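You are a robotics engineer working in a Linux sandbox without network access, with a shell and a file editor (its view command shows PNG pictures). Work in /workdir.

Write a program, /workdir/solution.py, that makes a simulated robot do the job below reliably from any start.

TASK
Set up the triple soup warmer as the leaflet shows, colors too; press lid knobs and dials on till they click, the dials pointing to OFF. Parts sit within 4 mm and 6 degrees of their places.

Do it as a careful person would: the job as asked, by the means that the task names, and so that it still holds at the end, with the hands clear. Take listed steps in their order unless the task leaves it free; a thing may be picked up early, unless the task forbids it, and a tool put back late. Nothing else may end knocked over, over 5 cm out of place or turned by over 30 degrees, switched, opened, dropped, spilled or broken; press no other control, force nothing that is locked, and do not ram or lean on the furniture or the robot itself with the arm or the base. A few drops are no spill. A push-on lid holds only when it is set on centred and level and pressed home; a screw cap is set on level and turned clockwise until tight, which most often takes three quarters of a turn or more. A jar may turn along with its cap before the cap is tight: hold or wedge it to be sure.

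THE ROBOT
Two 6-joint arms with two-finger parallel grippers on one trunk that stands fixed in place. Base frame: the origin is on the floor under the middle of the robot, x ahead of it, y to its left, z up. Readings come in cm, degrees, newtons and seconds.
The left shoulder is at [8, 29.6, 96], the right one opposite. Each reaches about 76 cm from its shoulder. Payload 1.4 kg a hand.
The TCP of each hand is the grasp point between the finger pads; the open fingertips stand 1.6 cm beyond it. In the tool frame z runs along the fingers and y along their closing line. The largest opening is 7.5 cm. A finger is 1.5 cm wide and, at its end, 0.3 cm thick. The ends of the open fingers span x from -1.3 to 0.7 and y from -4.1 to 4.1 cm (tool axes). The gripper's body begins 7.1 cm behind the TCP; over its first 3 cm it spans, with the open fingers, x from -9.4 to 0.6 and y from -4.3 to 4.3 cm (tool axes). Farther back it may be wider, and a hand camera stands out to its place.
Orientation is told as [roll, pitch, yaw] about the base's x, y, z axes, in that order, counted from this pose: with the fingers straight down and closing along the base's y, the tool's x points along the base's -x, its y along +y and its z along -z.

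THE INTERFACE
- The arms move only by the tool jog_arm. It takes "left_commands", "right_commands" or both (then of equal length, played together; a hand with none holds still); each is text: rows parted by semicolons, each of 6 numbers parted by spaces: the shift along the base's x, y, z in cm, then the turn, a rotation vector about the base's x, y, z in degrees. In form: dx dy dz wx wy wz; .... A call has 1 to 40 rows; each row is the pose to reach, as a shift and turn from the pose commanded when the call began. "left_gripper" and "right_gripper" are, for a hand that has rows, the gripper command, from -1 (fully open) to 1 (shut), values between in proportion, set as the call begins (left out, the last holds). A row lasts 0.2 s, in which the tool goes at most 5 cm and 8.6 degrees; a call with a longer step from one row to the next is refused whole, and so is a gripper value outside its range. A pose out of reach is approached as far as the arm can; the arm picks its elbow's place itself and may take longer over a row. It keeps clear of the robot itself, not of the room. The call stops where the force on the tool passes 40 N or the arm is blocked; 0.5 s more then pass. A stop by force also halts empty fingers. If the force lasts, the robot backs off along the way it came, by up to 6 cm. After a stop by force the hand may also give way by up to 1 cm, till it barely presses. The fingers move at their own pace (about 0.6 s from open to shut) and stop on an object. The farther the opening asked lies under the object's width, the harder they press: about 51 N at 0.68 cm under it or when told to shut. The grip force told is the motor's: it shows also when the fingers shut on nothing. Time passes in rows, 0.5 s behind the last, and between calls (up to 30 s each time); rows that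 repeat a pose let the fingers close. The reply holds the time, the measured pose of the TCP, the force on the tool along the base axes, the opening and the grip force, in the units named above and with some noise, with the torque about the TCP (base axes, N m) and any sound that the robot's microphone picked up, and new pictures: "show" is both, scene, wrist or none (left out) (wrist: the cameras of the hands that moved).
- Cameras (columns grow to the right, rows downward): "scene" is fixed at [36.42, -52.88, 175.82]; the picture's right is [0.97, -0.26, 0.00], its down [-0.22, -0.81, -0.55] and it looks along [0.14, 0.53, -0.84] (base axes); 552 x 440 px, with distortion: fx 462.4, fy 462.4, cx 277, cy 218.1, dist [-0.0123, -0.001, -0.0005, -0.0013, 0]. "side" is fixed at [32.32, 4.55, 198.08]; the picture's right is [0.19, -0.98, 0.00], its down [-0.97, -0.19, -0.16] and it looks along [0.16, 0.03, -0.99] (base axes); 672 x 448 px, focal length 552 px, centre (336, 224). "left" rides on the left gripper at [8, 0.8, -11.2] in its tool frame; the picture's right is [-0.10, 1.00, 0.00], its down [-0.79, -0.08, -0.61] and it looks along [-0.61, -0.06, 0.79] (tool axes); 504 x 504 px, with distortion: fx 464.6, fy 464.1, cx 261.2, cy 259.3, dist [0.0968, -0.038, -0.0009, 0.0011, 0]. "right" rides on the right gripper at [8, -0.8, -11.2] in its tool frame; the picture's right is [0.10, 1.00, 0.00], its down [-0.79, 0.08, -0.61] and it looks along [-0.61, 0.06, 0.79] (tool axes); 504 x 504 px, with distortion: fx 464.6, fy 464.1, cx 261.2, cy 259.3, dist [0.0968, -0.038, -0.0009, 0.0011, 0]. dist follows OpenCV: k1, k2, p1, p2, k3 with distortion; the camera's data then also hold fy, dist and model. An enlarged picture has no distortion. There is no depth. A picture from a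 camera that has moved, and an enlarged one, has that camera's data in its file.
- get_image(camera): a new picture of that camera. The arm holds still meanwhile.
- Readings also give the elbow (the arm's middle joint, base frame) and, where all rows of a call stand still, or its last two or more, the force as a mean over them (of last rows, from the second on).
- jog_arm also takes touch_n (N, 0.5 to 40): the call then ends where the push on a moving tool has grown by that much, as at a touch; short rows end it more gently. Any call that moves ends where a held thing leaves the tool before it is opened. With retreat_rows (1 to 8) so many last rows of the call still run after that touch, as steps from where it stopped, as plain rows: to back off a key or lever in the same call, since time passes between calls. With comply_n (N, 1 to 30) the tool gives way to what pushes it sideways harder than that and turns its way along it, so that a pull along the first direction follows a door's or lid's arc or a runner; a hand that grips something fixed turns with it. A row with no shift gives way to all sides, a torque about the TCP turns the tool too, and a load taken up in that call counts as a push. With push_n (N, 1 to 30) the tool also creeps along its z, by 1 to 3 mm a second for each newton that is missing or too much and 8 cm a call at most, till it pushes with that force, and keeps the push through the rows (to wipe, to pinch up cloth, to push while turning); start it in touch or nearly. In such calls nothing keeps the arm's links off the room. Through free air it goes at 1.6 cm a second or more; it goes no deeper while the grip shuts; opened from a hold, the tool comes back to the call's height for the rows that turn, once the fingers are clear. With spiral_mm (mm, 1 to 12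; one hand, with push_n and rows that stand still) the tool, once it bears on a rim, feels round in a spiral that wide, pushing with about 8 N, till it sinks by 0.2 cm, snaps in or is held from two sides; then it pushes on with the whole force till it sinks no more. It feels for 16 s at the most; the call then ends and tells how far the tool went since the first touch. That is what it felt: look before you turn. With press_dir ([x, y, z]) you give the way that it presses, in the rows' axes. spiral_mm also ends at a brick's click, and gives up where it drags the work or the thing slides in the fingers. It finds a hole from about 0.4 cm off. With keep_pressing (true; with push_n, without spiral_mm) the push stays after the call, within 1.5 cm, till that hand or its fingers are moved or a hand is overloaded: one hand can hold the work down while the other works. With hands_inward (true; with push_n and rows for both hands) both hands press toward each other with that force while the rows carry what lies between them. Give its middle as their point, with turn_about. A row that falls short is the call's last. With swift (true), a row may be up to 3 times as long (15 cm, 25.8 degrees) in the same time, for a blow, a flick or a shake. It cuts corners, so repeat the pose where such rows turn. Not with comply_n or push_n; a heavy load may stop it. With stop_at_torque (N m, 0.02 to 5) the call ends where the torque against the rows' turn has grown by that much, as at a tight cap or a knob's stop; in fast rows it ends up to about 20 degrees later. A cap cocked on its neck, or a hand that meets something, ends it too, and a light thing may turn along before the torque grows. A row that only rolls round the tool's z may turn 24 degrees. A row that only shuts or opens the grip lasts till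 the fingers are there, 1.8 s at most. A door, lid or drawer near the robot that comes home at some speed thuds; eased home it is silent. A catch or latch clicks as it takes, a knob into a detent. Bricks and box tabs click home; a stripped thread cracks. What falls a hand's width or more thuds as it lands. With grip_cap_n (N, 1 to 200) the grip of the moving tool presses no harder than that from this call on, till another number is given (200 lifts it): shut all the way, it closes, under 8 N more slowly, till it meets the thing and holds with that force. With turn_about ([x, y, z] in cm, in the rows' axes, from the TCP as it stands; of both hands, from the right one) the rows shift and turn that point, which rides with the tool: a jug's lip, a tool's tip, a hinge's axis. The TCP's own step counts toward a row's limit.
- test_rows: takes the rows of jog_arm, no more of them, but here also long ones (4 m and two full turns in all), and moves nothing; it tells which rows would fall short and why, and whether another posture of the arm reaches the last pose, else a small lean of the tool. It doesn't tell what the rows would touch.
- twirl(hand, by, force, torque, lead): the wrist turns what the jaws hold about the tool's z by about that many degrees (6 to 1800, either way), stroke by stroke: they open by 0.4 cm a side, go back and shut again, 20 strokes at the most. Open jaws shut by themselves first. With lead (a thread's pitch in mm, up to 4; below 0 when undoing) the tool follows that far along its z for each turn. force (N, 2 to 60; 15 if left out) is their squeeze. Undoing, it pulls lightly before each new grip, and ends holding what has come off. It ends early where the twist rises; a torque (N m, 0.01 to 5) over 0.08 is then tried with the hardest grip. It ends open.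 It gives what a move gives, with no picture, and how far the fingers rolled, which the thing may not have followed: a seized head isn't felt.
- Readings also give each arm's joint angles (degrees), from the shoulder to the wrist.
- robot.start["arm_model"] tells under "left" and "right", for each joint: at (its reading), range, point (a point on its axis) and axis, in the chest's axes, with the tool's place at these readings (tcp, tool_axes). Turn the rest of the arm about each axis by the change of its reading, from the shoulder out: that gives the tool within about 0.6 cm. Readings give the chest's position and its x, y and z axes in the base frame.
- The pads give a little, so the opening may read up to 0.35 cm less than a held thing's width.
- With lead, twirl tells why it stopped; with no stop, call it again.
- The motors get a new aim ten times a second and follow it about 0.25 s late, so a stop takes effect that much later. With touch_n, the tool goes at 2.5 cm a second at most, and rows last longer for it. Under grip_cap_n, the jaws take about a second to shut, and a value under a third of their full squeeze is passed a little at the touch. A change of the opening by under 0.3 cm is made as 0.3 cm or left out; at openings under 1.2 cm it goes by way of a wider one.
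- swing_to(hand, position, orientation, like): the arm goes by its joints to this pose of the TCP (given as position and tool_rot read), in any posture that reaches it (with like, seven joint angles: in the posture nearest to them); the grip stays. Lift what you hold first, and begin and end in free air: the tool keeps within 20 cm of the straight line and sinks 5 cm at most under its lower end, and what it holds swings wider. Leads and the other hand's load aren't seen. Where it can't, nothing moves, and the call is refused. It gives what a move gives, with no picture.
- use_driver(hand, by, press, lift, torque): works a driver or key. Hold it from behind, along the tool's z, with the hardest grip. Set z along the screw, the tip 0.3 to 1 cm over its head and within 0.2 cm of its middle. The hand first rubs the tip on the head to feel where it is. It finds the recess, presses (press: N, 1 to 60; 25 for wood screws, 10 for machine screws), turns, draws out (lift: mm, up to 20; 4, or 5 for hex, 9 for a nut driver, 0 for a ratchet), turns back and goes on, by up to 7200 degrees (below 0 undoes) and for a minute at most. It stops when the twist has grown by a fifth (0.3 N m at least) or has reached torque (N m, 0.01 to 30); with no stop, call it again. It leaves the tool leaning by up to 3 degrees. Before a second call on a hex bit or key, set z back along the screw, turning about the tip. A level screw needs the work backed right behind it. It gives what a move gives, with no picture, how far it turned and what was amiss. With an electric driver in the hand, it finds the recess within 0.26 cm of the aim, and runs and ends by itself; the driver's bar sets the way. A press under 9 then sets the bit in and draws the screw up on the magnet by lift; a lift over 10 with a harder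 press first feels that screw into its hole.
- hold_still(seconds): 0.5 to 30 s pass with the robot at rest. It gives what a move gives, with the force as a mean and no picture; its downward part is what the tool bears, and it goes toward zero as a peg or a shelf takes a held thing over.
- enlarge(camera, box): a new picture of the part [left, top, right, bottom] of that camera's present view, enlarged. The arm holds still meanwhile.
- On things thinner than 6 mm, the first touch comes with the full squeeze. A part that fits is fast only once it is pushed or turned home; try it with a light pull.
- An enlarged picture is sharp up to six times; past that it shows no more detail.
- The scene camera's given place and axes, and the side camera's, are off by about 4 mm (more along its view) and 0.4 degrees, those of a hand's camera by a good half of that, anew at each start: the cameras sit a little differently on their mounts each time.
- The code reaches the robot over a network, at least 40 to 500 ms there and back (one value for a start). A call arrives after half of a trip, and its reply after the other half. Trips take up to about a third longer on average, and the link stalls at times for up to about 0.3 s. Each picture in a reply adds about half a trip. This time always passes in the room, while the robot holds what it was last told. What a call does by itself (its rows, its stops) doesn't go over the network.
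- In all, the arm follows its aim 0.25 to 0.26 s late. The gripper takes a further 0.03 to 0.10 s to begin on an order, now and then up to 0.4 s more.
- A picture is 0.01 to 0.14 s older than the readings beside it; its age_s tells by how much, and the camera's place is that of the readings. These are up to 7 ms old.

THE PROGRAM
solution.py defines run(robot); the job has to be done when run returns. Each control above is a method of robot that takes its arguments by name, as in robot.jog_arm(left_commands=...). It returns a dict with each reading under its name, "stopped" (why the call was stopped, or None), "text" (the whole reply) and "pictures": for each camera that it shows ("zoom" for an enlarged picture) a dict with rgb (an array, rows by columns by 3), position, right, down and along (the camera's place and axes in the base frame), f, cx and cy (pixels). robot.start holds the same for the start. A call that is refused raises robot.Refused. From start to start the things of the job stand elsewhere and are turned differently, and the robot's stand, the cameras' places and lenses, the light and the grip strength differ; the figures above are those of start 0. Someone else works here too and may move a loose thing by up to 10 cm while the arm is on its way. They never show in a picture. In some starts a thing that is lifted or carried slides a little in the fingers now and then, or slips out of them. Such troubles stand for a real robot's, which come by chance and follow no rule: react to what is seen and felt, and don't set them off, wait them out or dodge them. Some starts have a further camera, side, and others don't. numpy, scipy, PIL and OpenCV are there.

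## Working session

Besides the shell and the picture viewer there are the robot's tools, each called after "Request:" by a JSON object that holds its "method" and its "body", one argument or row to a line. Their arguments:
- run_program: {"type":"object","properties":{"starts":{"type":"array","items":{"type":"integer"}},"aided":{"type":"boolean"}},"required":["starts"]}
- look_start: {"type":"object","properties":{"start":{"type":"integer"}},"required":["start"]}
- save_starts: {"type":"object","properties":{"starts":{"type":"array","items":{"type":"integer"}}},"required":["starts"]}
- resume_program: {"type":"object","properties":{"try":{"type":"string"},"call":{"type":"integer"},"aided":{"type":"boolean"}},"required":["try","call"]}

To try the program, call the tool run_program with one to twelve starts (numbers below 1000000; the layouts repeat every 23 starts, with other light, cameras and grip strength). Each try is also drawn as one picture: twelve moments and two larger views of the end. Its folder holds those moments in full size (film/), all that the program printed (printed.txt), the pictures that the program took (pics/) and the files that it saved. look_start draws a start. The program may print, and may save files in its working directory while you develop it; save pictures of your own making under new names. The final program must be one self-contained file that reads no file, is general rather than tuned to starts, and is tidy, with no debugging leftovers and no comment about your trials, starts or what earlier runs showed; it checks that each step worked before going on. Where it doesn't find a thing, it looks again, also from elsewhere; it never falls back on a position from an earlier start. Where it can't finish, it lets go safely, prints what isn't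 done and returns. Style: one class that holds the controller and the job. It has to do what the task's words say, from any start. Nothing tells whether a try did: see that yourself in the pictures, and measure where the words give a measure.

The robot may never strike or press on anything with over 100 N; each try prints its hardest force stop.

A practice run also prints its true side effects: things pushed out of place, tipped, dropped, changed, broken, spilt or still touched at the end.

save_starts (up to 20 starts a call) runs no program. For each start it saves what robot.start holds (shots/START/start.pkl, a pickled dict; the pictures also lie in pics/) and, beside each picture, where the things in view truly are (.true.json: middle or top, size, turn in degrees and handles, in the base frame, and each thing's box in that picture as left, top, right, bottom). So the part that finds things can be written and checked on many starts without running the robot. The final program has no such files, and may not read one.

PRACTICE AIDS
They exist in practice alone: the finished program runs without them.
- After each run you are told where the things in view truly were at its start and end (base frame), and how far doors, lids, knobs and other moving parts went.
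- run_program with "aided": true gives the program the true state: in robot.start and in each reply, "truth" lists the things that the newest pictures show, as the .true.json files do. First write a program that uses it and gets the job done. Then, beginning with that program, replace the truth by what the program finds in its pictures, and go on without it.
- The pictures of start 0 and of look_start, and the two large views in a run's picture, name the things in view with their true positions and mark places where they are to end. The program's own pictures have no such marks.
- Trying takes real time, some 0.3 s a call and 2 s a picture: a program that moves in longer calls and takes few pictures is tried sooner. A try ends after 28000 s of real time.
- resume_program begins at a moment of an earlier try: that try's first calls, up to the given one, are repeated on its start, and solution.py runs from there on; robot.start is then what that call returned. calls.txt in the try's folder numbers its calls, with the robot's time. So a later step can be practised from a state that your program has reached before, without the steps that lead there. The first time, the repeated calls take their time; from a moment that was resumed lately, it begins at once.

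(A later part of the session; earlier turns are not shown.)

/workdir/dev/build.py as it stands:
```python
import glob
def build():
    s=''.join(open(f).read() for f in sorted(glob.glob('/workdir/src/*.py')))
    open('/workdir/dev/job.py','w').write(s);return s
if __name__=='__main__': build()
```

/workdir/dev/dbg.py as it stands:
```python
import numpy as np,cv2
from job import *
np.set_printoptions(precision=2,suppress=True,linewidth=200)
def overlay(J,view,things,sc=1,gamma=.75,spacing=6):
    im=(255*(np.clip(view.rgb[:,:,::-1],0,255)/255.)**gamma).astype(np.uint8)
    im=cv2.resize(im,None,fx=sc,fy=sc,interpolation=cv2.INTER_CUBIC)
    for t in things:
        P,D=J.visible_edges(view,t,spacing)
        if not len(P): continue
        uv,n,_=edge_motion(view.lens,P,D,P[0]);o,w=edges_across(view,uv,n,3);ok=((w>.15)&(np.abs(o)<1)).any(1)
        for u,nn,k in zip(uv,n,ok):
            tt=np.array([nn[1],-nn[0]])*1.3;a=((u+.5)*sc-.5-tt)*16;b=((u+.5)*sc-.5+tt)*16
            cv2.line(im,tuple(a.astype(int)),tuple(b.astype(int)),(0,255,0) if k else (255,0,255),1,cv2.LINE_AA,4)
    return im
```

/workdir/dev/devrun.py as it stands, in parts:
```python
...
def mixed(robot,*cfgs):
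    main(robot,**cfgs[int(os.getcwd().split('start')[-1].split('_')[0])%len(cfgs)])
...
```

```bash
cd /workdir; cat src/b_kit.py src/e_motion.py
```

```text
# ---------------------------------------------------------------- the kit, as measured

TABLE, TRAY, LEDGE, DECK, HUB = 74.0, 0.8, 3.6, 7.2, 2.83
BAYS = (13.5, 0.0, -13.5)
SLOT, PIN, SOCKET, CUP_RING = (-9.5, 3.2), (-9.4, -3.4), (7.17, 0.0), (9.03, -6.77)


def warmer_shape():
    edges = [rim(6.5, 21.5, DECK), posts(6.5, 21.5, LEDGE, DECK),
             line((-6.6, -21.45, 3.57), (-12.2, -21.45, 3.57), (-12.2, 21.45, 3.57), (-6.6, 21.45, 3.57)),
             ring(2.55, 5.32, *CUP_RING), ring(2.28, 5.32, *CUP_RING), ring(2.55, 2.03, *CUP_RING),
             flank((2.55, 2.03), (2.55, 5.32), *CUP_RING)]
    bodies = [block(6.5, 21.5, 0, DECK), block(2.9, 21.5, 0, LEDGE, -9.4),
              drum((2.55, 2.03), (2.55, 5.32), x=CUP_RING[0], y=CUP_RING[1])]
    for y in BAYS:
        slot, pin, socket = ((px, py + y) for px, py in (SLOT, PIN, SOCKET))
        edges += [ring(5.215, DECK, 0, y), flank((0.29, LEDGE), (0.29, 4.68), *pin),
                  rim(0.68, 2.67, 4.72, *slot), rim(0.455, 2.46, 4.72, *slot), posts(0.68, 2.67, LEDGE, 4.72, *slot),
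                  rim(0.64, 1.555, 7.17, *socket), posts(0.64, 1.555, 4.5, 7.17, *socket)]
        bodies += [block(0.68, 2.67, LEDGE, 4.72, *slot), block(0.2, 0.2, LEDGE, 4.8, *pin),
                   block(0.64, 1.555, 4.5, 7.17, *socket)]
    return shape(edges, bodies, step=6)


def tray_shape(half_x, half_y, holders=()):
    edges, bodies = [rim(half_x - 0.06, half_y - 0.06, TRAY - 0.06)], [block(half_x, half_y, 0, TRAY)]
    for y, hx, hy, top in holders:
        edges += [rim(hx, hy, top, 0, y), posts(hx, hy, TRAY, top, 0, y)]
        bodies.append(block(hx, hy, TRAY, top, 0, y))
    return shape(edges, bodies, step=6)


def dial_shape():
    return shape([ring(1.365, 1.8), ring(1.495, 0), flank((1.495, 0.05), (1.495, 1.6))],
                 [drum((1.495, 0), (1.495, 1.6), (1.365, 1.8))])


def knob_at(z):
    """The edges and bodies of a knob whose foot is at this height."""
    profile = [(0.86, z), (0.98, z + 0.61), (1.36, z + 1.29), (1.405, z + 2.14), (0.6, z + 2.36)]
    return ([ring(*profile[3]), ring(0.88, z)] + [flank(a, b) for a, b in zip(profile, profile[1:4])],
            [drum(*profile[:2]), drum(*profile[1:])])


def marker_shape():
    return shape([rim(0.285, 2.285, 3.79), rim(0.285, 2.285, 0.01), posts(0.285, 2.285, 0, 3.8)],
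                 [block(0.28, 2.29, 0, 3.8)])


def rest_shape():
    half = [(2.0, 3.6), (2.0, 6.9), (1.907, 7.3), (1.57, 7.76), (1.01, 7.93)]
    loop = half + [(-y, z) for y, z in half[::-1]]
    edges = [line(*[(x, y, z) for y, z in loop], radius=0.152) for x in (-0.657, 0.657)]
    edges += [rim(0.856, 2.36, 3.53), rim(0.856, 2.36, 2.29), posts(0.856, 2.36, 2.4, 3.4),
              rim(0.278, 1.185, 0), posts(0.278, 1.185, 0, 2.2)]
    return shape(edges, [block(0.856, 2.36, 2.29, 3.53), block(0.278, 1.185, 0, 2.29)],
                 [np.array([(x, 1.08 * y, z + 0.15) for y, z in loop for x in (-0.83, 0.83)])])


def cup_shape():
    return shape([ring(2.02, 7.95), ring(1.895, 7.98), ring(2.02, 0), flank((2.035, 0), (2.035, 8))],
                 [drum((2.03, 0), (2.03, 7.95))])


def crock_shape():
    return shape([ring(5.615, 7.16), ring(4.68, 7.16), ring(5.645, 6.3), ring(4.7, 0.33),
                  flank((4.68, 0.5), (5.05, 6.3))],
                 [drum((4.63, 0), (5.0, 6.33), sides=24), drum((5.64, 6.33), (5.62, 7.17), sides=24)])


def lid_shape(edges, bodies):
    """A lid with these on its hub: the bare stem or a knob."""
    return shape([ring(5.2, 0.975), ring(5.2, 0.73), ring(4.09, 1.08), ring(0.895, HUB), ring(0.895, 1.85),
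                  flank((0.895, 1.85), (0.895, HUB)), *edges],
                 [drum((5.2, 0.73), (5.2, 0.975), sides=24), drum((4, 1.08), (2, 1.75)),
                  drum((0.895, 1.85), (0.895, HUB)), *bodies], [drum((4.4, 0), (4.1, 1.1))])


def finger_shape(side):
    """One finger, with its pad in the plane y = 0 and its back toward side."""
    back = [(x, side * y, z) for x, y, z in ((0.65, 0.32, 1.35), (0.73, 0.5, 0), (0.79, 0.61, -1),
                                             (0.84, 0.86, -2), (0.93, 1.41, -3.5))]
    front = [(x, side * 0.06, z) for x, z in ((-0.72, 1.35), (-1.91, 0), (-3.14, -2), (-4.1, -3.5))]
    sections = [[(near, 0, z), (near, side * thick, z), (far, 0, z), (far, side * thin, z)]
                for z, near, far, thick, thin in ((1.6, 0.65, -0.45, 0.28, 0.25), (0, 0.7, -1.88, 0.48, 0.35),
                                                  (-1.5, 0.8, -2.8, 0.7, 0.45), (-5.6, 1, -5.4, 2.4, 1))]
    return shape([line(*back), line(*front)],
                 [np.vstack(sections[:3]), np.vstack(sections[2:]), block(5, 1.4, -7.1, -5.6, -4.4, side * 1.4)])


def camera_bodies(mount):
    return [carry(mount, block(1, 1, -1, 1)), beam(np.array([-2, 0, -12.3]), mount[:3, 3], 0.5)]


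HAND_BODIES = [block(5, 4.3, -10.1, -6.2, -4.4), drum((3, -20), (3, -10), x=-4.4, sides=8)]
HAND_SOLIDS = [solid(body) for body in HAND_BODIES]
HAND_SCREEN = solid(beam(np.array([-3, 0, -9]), np.array([-4.4, 0, -20]), 9))
FINGERS = finger_shape(1), finger_shape(-1)
SHAPES = dict(warmer=warmer_shape(), tray=tray_shape(14, 13.5),
              rack=tray_shape(3.5, 21, [(y, 0.52, 2.69, 1.95) for y in (-3.5, -10.5, -17.5)]
                              + [(y, 0.66, 1.52, 2.95) for y in (3.5, 10.5, 17.5)]),
              dial=dial_shape(), marker=marker_shape(), rest=rest_shape(), cup=cup_shape(), crock=crock_shape(),
              lid=lid_shape([flank((0.38, HUB), (0.38, 3.85))], [block(0.25, 0.25, HUB, 4)]),
              knob=shape(*knob_at(0)), cover=lid_shape(*knob_at(HUB)))

# The boards of the kit: their shape, the side of the warmer to search first, and the parts that they bring.
BOARDS = {
    "warmer": ("warmer", None, []),
    "crock tray": ("tray", (-6, 40), [("crock", 7.2, -6.8), ("crock", -7.2, 6.8), ("crock", 7.2, 6.8),
                                      ("cup", -7.2, -6.8)]),
    "lid tray": ("tray", (-6, -38), [("lid", -7.2, -6.8), ("lid", 7.2, 6.8), ("lid", 7.2, -6.8)]
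                 + [(kind, x, 11 - 4.8 * i) for kind, x in (("dial", -10.5), ("knob", -4.5)) for i in range(3)]),
    "rack": ("rack", (-18, 0), [("rest", 0, y) for y in (17.5, 10.5, 3.5)]
             + [("marker", 0, y) for y in (-3.5, -10.5, -17.5)]),
}

# The leaflet's steps in their order, each with its seats from left to right, and the colours in that order.
# A cover is a lid with its knob on; it takes over the lid's seat, and is set back there if it has left it.
LEAFLET = {
    "dial": [(PIN[0], PIN[1] + y, LEDGE) for y in BAYS],
    "marker": [(SLOT[0], SLOT[1] + y, LEDGE) for y in BAYS],
    "rest": [(SOCKET[0], y, 5.0) for y in BAYS],
    "cup": [(*CUP_RING, 2.5)],
    "crock": [(0, y, 1.6) for y in BAYS],
    "lid": [(0, 0, 6.44)] * 3,
    "knob": [(0, 0, HUB)] * 3,
    "cover": [],
}
STACKED_ON = {"lid": "crock", "knob": "lid"}
SIDES, COLOURS, TINTS = ("left", "middle", "right"), ("cream", "red", "green"), (0.05, 0.42, -0.11)
MOST_TRIES, MOST_MOVES, MOST_NUDGES = 8, 70, 4


def leaflet_seats():
    seats = []
    for kind, spots in LEAFLET.items():
        lower = [seat for seat in seats if seat.kind == STACKED_ON.get(kind)] or [None] * 3
        seats += [Record(name=f"{side} {kind}" if len(spots) > 1 else kind, kind=kind, pose=at(*spot), colour=colour,
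                         below=below, spot=np.add(spot, below.spot if below else 0), part=None)
                  for spot, side, colour, below in zip(spots, SIDES, COLOURS, lower)]
    return seats


HOLLOWS = dict(warmer=[((0, y, 1.6), 5.2) for y in BAYS], crock=[((0, 0, 0.5), 4.68)])

# Where to read the colours (a crock's inside, as its rim glares), and the patch of a dial that holds its pointer.
COLOURED = dict(crock=drum((3.9, 7.2)),
                marker=np.array([(x, y, z) for x, z in ((-0.3, 3.4), (0, 3.82), (0.3, 3.4))
                                 for y in np.linspace(-1.9, 1.9, 12)]))
DIAL_FACE = 1.82
STRIPE = np.array([[(x, y, DIAL_FACE) for y in np.linspace(-0.35, 0.35, 29)] for x in np.linspace(-1.15, -0.2, 12)])
SPOKES = np.array([carry(at(yaw=yaw), STRIPE[:6].mean(1)) for yaw in range(0, 360, 2)])

# The offsets at which a seat may lie from where it is believed to be, and which of them a try at each would catch.
MISSES = np.mgrid[-0.6:0.61:0.05, -0.6:0.61:0.05].reshape(2, -1).T
CATCHES = np.linalg.norm(MISSES[:, None] - MISSES, axis=2) < 0.17


def handling(width, opening, tips, entry, play=0.1, drops=(0.1,), grips=((0, 0, 0),), weight=0.1, symmetry=0,
             flat=False, press=False, falls=(90, 180), shy=0.0):
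    """How a kind of part is handled.

    width, opening: between the pads, holding and coming down; tips: height of the fingertips on the part;
    grips: the pads' places ahead of and beside its axis, and their skew; entry, play: the depth of its seat and how
    well it must be lined up; drops: heights to let go at; symmetry: the turn after which it looks the same (0 if
    round); flat: it is gripped square and can't stand alone; falls: how far it is tipped when it has fallen;
    shy: how far the pads then stay back from its axis, to keep the fingertips off the ground.
    """
    return Record(**locals())


HANDLING = dict(
    dial=handling(3.0, 4.6, 0.4, 1.25, symmetry=360, press=True),
    marker=handling(4.6, 6.2, 1.9, 1.15, symmetry=360, flat=True, falls=(90,), shy=0.8),
    rest=handling(4.35, 6.0, 5.5, 2.17, 0.1, (0.1, 0.6, 1.1, 1.5), ((0.35, 0, 0), (-0.25, 0, 18.2), (-0.25, 0, -18.2)),
                  symmetry=180, flat=True, falls=(90,), shy=0.45),
    cup=handling(4.07, 5.3, 6.7, 2.8, 0.13, (0.2, 0.7, 1.2, 1.7), ((-0.15, 0, 0),), weight=0.85),
    crock=handling(1.15, 2.6, 5.9, 5.6, 0.2, (0.15,), ((0, -5.15, 0), (0, 5.15, 0)), weight=3.3, falls=(81, 180)),
    lid=handling(1.8, 3.8, 1.95, 0.75, 0.14, weight=1.2, falls=(148,)),
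    knob=handling(2.8, 4.4, 0.7, 1.2, press=True, falls=(80, 180), shy=0.3),
    cover=handling(2.8, 4.4, HUB + 0.7, 0.75, 0.14, weight=1.3, falls=(135,)),
)

# Space to keep out of, and where the hands wait and look from, as position, then azimuth and tilt.
ROOM = [solid(block(45, 70, 50, TABLE, 81.5, 18)), solid(block(60, 10, 50, 150, 50, -62))]
LEAFLET_SPACE = solid(np.array([(x, y, z) for x, z in ((13, 0), (25, 35), (45, 35), (45, 0)) for y in (-30, 30)]))
WITHIN_BOTH_REACHES = np.array([30, 10])
PARKS = dict(left=((34, 42, 104), (-30, 38)), right=((31, -29, 104), (48, 45)))
OUTLOOKS = [("left", (44, 18, 98), (-10, 5)), ("right", (44, -16, 95), (15, 5)), ("left", (46, 50, 99), (25, 10)),
            ("left", (40, 28, 100), (0, 5)), ("left", (40, 6, 100), (-25, 5)), ("right", (42, -4, 98), (45, 15))]

    # ------------------------------------------------------------ moving

    def joints(self, arm, poses):
        """The joint readings at which the hand truly has these poses."""
        back = at(8, 30 * arm.side, 96) @ inverse(arm.base.pose)
        flanges = back @ poses @ inverse(arm.bend.pose @ arm.hand.pose)
        return joints_for(arm.side, flanges, JOINT_RANGE[0, 2] - 1 + arm.flange.learnt[2]) - arm.flange.learnt

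    def hand_at(self, arm, q):
        flange = at(-8, -30 * arm.side, -96) @ forward(arm.side, q + arm.flange.learnt)
        return arm.base.pose @ flange @ arm.bend.pose @ arm.hand.pose

    def send(self, arm, aims, **options):
        """Plays commanded joint angles as rows, and notes snaps and a part that leaves the fingers."""
        steps = []
        for start, end in zip([arm.aim, *aims], aims):
            far = between(forward(arm.side, start), forward(arm.side, end))
            count = int(max(np.linalg.norm(far[:3]) / 4.7, np.linalg.norm(far[3:]) / 8)) + 1
            steps += list(np.linspace(start, end, count + 1)[1:])
        for first in range(0, len(steps), 40):
            origin, batch = forward(arm.side, arm.aim), steps[first:first + 40]
            rows = ";".join(" ".join(f"{v:.4f}" for v in between(origin, forward(arm.side, aim))) for aim in batch)
            reply = self.robot.jog_arm(**{arm.name + "_commands": rows}, **options)
            self.take_reading(arm, reply)
            arm.aim, part = batch[-1], arm.load
            if part and HANDLING[part.kind].press and "snap" in reply["text"]:
                part.snapped = True
            slipped = part and arm.gap < HANDLING[part.kind].width - 0.7
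            if slipped:
                self.hang(part, None)
                arm.load, part.lost = None, True
            if reply["stopped"]:
                self.aim_afresh(arm)
                self.aim_afresh(self.partner(arm))
            if slipped:
                raise RuntimeError(f"the {part.name} slipped out of the fingers")
            if reply["stopped"]:
                return

    def aim_afresh(self, arm):
        """A stop leaves both commanded poses unknown, so this sets one that holds an arm where it is."""
        arm.aim, aim = arm.q, arm.q + self.holding_lead(arm, arm.q)
        pose = forward(arm.side, aim)
        angles = Rotation.from_matrix(pose[:3, :3] @ DOWN).as_euler("xyz", degrees=True)
        with suppress(self.robot.Refused):
            reply = self.robot.swing_to(hand=arm.name, position=pose[:3, 3].tolist(), orientation=angles.tolist(),
                                        like=arm.posture)
            self.take_reading(arm, reply)
            arm.aim = arm.q if reply["stopped"] else aim

    def ease_aim(self, arm, *aims):
        """Takes the joints' aims gently through these, with no regard to where the arm is."""
        rows = []
        for start, end in zip([arm.aim, *aims], aims):
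            rows += list(np.linspace(start, end, int(np.abs(end - start).sum() / 5) + 2)[1:])
        self.send(arm, rows + rows[-1:])

    def holding_lead(self, arm, q):
        """How far the aims must lie beyond the joints to bear the arm's and the load's weight."""
        return arm.sag + (lead_for(arm.side, q, HANDLING[arm.load.kind].weight * UP) if arm.load else 0)

    def glide(self, arm, legs, speed=1.0, free=True, **options):
        """Follows legs of joint angles, easing each in and out and leading the joints through their friction."""
        aims, q, lead, way = [], arm.q, arm.aim - arm.q, np.zeros(6)
        for leg in legs:
            leg = np.vstack([q, leg])
            poses = [forward(arm.side, point) for point in leg]
            moves = np.array([between(a, b) for a, b in zip(poses, poses[1:])])
            rows = np.max([np.linalg.norm(moves[:, :3], axis=1) / 4, np.linalg.norm(moves[:, 3:], axis=1) / 6.8,
                           np.abs(np.diff(leg, axis=0)).max(1) / 10], axis=0)
            length = np.r_[0, np.cumsum(rows + 1e-6)]
            share = np.linspace(0, 1, int(1.5 * length[-1] / speed) + (5 if aims else 3))
            track = np.array([np.interp(share ** 2 * (3 - 2 * share) * length[-1], length, joint) for joint in leg.T]).T
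            for i, point in enumerate(track):
                ahead = track[min(i + 2, len(track) - 1)] - track[max(i - 1, 0)]
                way = np.where(np.abs(ahead) > 0.02, np.sign(ahead), way)
                middle = self.holding_lead(arm, point)
                resting = np.clip(lead - middle, -FRICTION / 2, FRICTION / 2)
                change = np.where(way == 0, resting, way * FRICTION) + middle - lead
                lead = lead + change * min(0.7 if i == 0 else 1, 1.3 / (np.abs(change[:3]).max() + 1e-6),
                                           2.5 / (np.abs(change[3:]).max() + 1e-6))
                aims.append(point + lead)
            q = leg[-1]
        aims.append(aims[-1])
        if np.linalg.norm(between(forward(arm.side, q), forward(arm.side, aims[-1]))[:3]) > MOST_LEAD:
            aims += [aims[-1]] * 2 + [q + middle]
        self.send(arm, aims, **options)
        if free:
            if np.linalg.norm(between(arm.read, forward(arm.side, q)) / ([3] * 3 + [6] * 3)) > 1:
                raise RuntimeError(f"the {arm.name} hand fell short of its goal")
            arm.sag = np.clip(arm.sag + 0.2 * np.abs(way) * (q - arm.q), -1, 1)

    def set_grip(self, arm, gap):
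        self.send(arm, [arm.aim], **{arm.name + "_gripper": float(np.clip(1 - gap / 3.75, -1, 1))})

    def within_reach(self, arm, pose, pivot):
        """The pose, tipped about the pivot by a few degrees where the joints need that."""
        for angle in (0, 1, 2, 3, 4, 5, 6, 8):
            tipped = screw(np.r_[0, 0, 0, -angle * pose[:3, 1]], pivot) @ pose
            if joint_room(self.joints(arm, tipped)) > 0:
                return tipped
        raise RuntimeError(f"the {arm.name} hand can't reach that far")

    def move_straight(self, arm, pose, speed=0.6, free=True):
        poses = straight_line(self.world(arm.hand), pose)
        q = self.joints(arm, poses)
        q += np.sign(q[-1] - arm.q) * BACKLASH * (np.abs(q[-1] - arm.q) > 0.2)
        self.glide(arm, [np.clip(q, *(JOINT_RANGE + [[-1], [1]]))], speed, free)

    def steer(self, arm, pose, point, tolerance, tries=4):
        """Small corrections until a point that rides with the hand is where this pose puts it; returns the miss."""
        weights, leeway = np.array([1, 1, 0.5, 0.035, 0.035, 0.03]), np.array([0, 0, 0.12, 0.6, 0.6, 0.6])
        for done in range(tries + 1):
            hand = self.world(arm.hand)
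            error = between(hand @ at(*point), pose @ at(*point))
            error -= np.clip(error, -leeway, leeway)
            if done == tries or np.linalg.norm(weights * error) < tolerance * (1 + 0.25 * done):
                return np.linalg.norm(error[:2])
            moves = weights[:, None] * (lever(hand[:3, :3] @ point) @ joint_twists(arm.side, arm.q))
            damping = np.diag(np.array([0.1, 0.12, 0.08, 0.01, 0.01, 0.005]) ** 2)
            step = np.linalg.solve(moves.T @ moves + damping, moves.T @ (weights * error))
            step = np.where(np.abs(step) < 0.06, 0, step + np.sign(step) * BACKLASH + arm.slack)
            self.glide(arm, [np.clip(arm.q + step, *(JOINT_RANGE + [[-1], [1]]))])

    def push(self, arm, pose, forces):
        """Leans toward a pose with each of these further forces in turn."""
        q = self.joints(arm, pose)
        self.ease_aim(arm, *[q + self.holding_lead(arm, q) + lead_for(arm.side, q, force) for force in forces])

    # ------------------------------------------------------------ planning ways

    def obstacles(self, without=None):
        """Solids to keep clear of: the things, the table, the leaflet and the room's right side."""
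        solids = self.bulk_of(self.present(without))
        if "warmer" in self.boards:
            solids += placed([LEAFLET_SPACE], self.world(self.boards["warmer"]))
        return solids + ROOM

    def finger_cloud(self, gap):
        return np.vstack([finger.cloud + (0, side * gap / 2, 0) for finger, side in zip(FINGERS, (1, -1))])

    def raised(self, arm, q, height):
        """Joint angles that take the hand up to a height: straight while they can, then by the shoulder."""
        path, pose = [q], self.hand_at(arm, q)
        while pose[2, 3] < height - 0.3:
            above = self.joints(arm, at(z=1) @ pose)
            if joint_room(above) < min(4, joint_room(q)):
                above = q - [0, 1.2, 0, 0, 0, 0]
            q, pose = above, self.hand_at(arm, above)
            path.append(q)

    def travel(self, arm, pose, gap=None):
        """Goes up, across and down to a pose, by the lowest way that keeps clear."""
        goal = self.joints(arm, pose)
        solids = self.obstacles(arm.load) + self.arm_solids(self.partner(arm))
        cloud = np.vstack([arm.cloud, self.finger_cloud(max(arm.gap, gap or 0))]
                          + ([carry(arm.load.pose, arm.load.shape.cloud)] if arm.load else []))
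        lowest, ways = min(pose[2, 3], self.world(arm.hand)[2, 3]), []
        if any(thing.lost for thing in self.things):
            lowest = max(lowest, TABLE + 18)
        ends = gaps(solids, np.array([self.hand_at(arm, arm.q), pose]), cloud).min(0)
        for height in lowest + np.arange(0, 26, 2.5):
            up, down = self.raised(arm, arm.q, height), self.raised(arm, goal, height)[::-1]
            count = int(np.abs(down[0] - up[-1]).max() / 1.5) + 2
            across = np.linspace(up[-1], down[0], count)
            poses = np.array([self.hand_at(arm, q) for q in np.vstack([up, across, down])])
            near = [np.linalg.norm(poses[:, :2, 3] - poses[i, :2, 3], axis=1) for i in (0, -1)]
            needed = np.minimum(2.2, (ends[:, None] - 0.3 + 0.6 * np.array(near)).min(0))
            spare = (gaps(solids, poses, cloud).min(0) - needed).min()
            ways.append((spare, [leg[1:] for leg in (up, across, down) if len(leg) > 1]))
            if spare > 0:
                break
        spare, legs = max(ways, key=lambda way: way[0])
        if spare < -1.2:
            raise RuntimeError(f"there is no clear way for the {arm.name} hand")
        options = {} if gap is None else {arm.name + "_gripper": float(1 - gap / 3.75)}
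        self.glide(arm, legs, 0.8 if arm.load else 1.0, **options)

    def rise(self, arm, height):
        self.glide(arm, [self.raised(arm, arm.q, self.world(arm.hand)[2, 3] + height)[1:]], 0.5)

    def park(self, *arms):
        for arm in arms:
            pose = rigid(pointing(*PARKS[arm.name][1]), PARKS[arm.name][0])
            if np.linalg.norm(self.world(arm.hand)[:3, 3] - pose[:3, 3]) > 4:
                self.travel(arm, pose, 7.5)

    def make_room_for(self, arm):
        self.park(self.partner(arm))
```

```bash
cd /workdir; python3 dev/build.py; cat > solution.py <<'E'
import sys
sys.path.insert(0,'/workdir/dev')
import devrun
def run(robot):
    o=dict(limit=2600,spoil=.6)
    devrun.mixed(robot,o,dict(o,noside=True))
E
```

```text
(no output)
```

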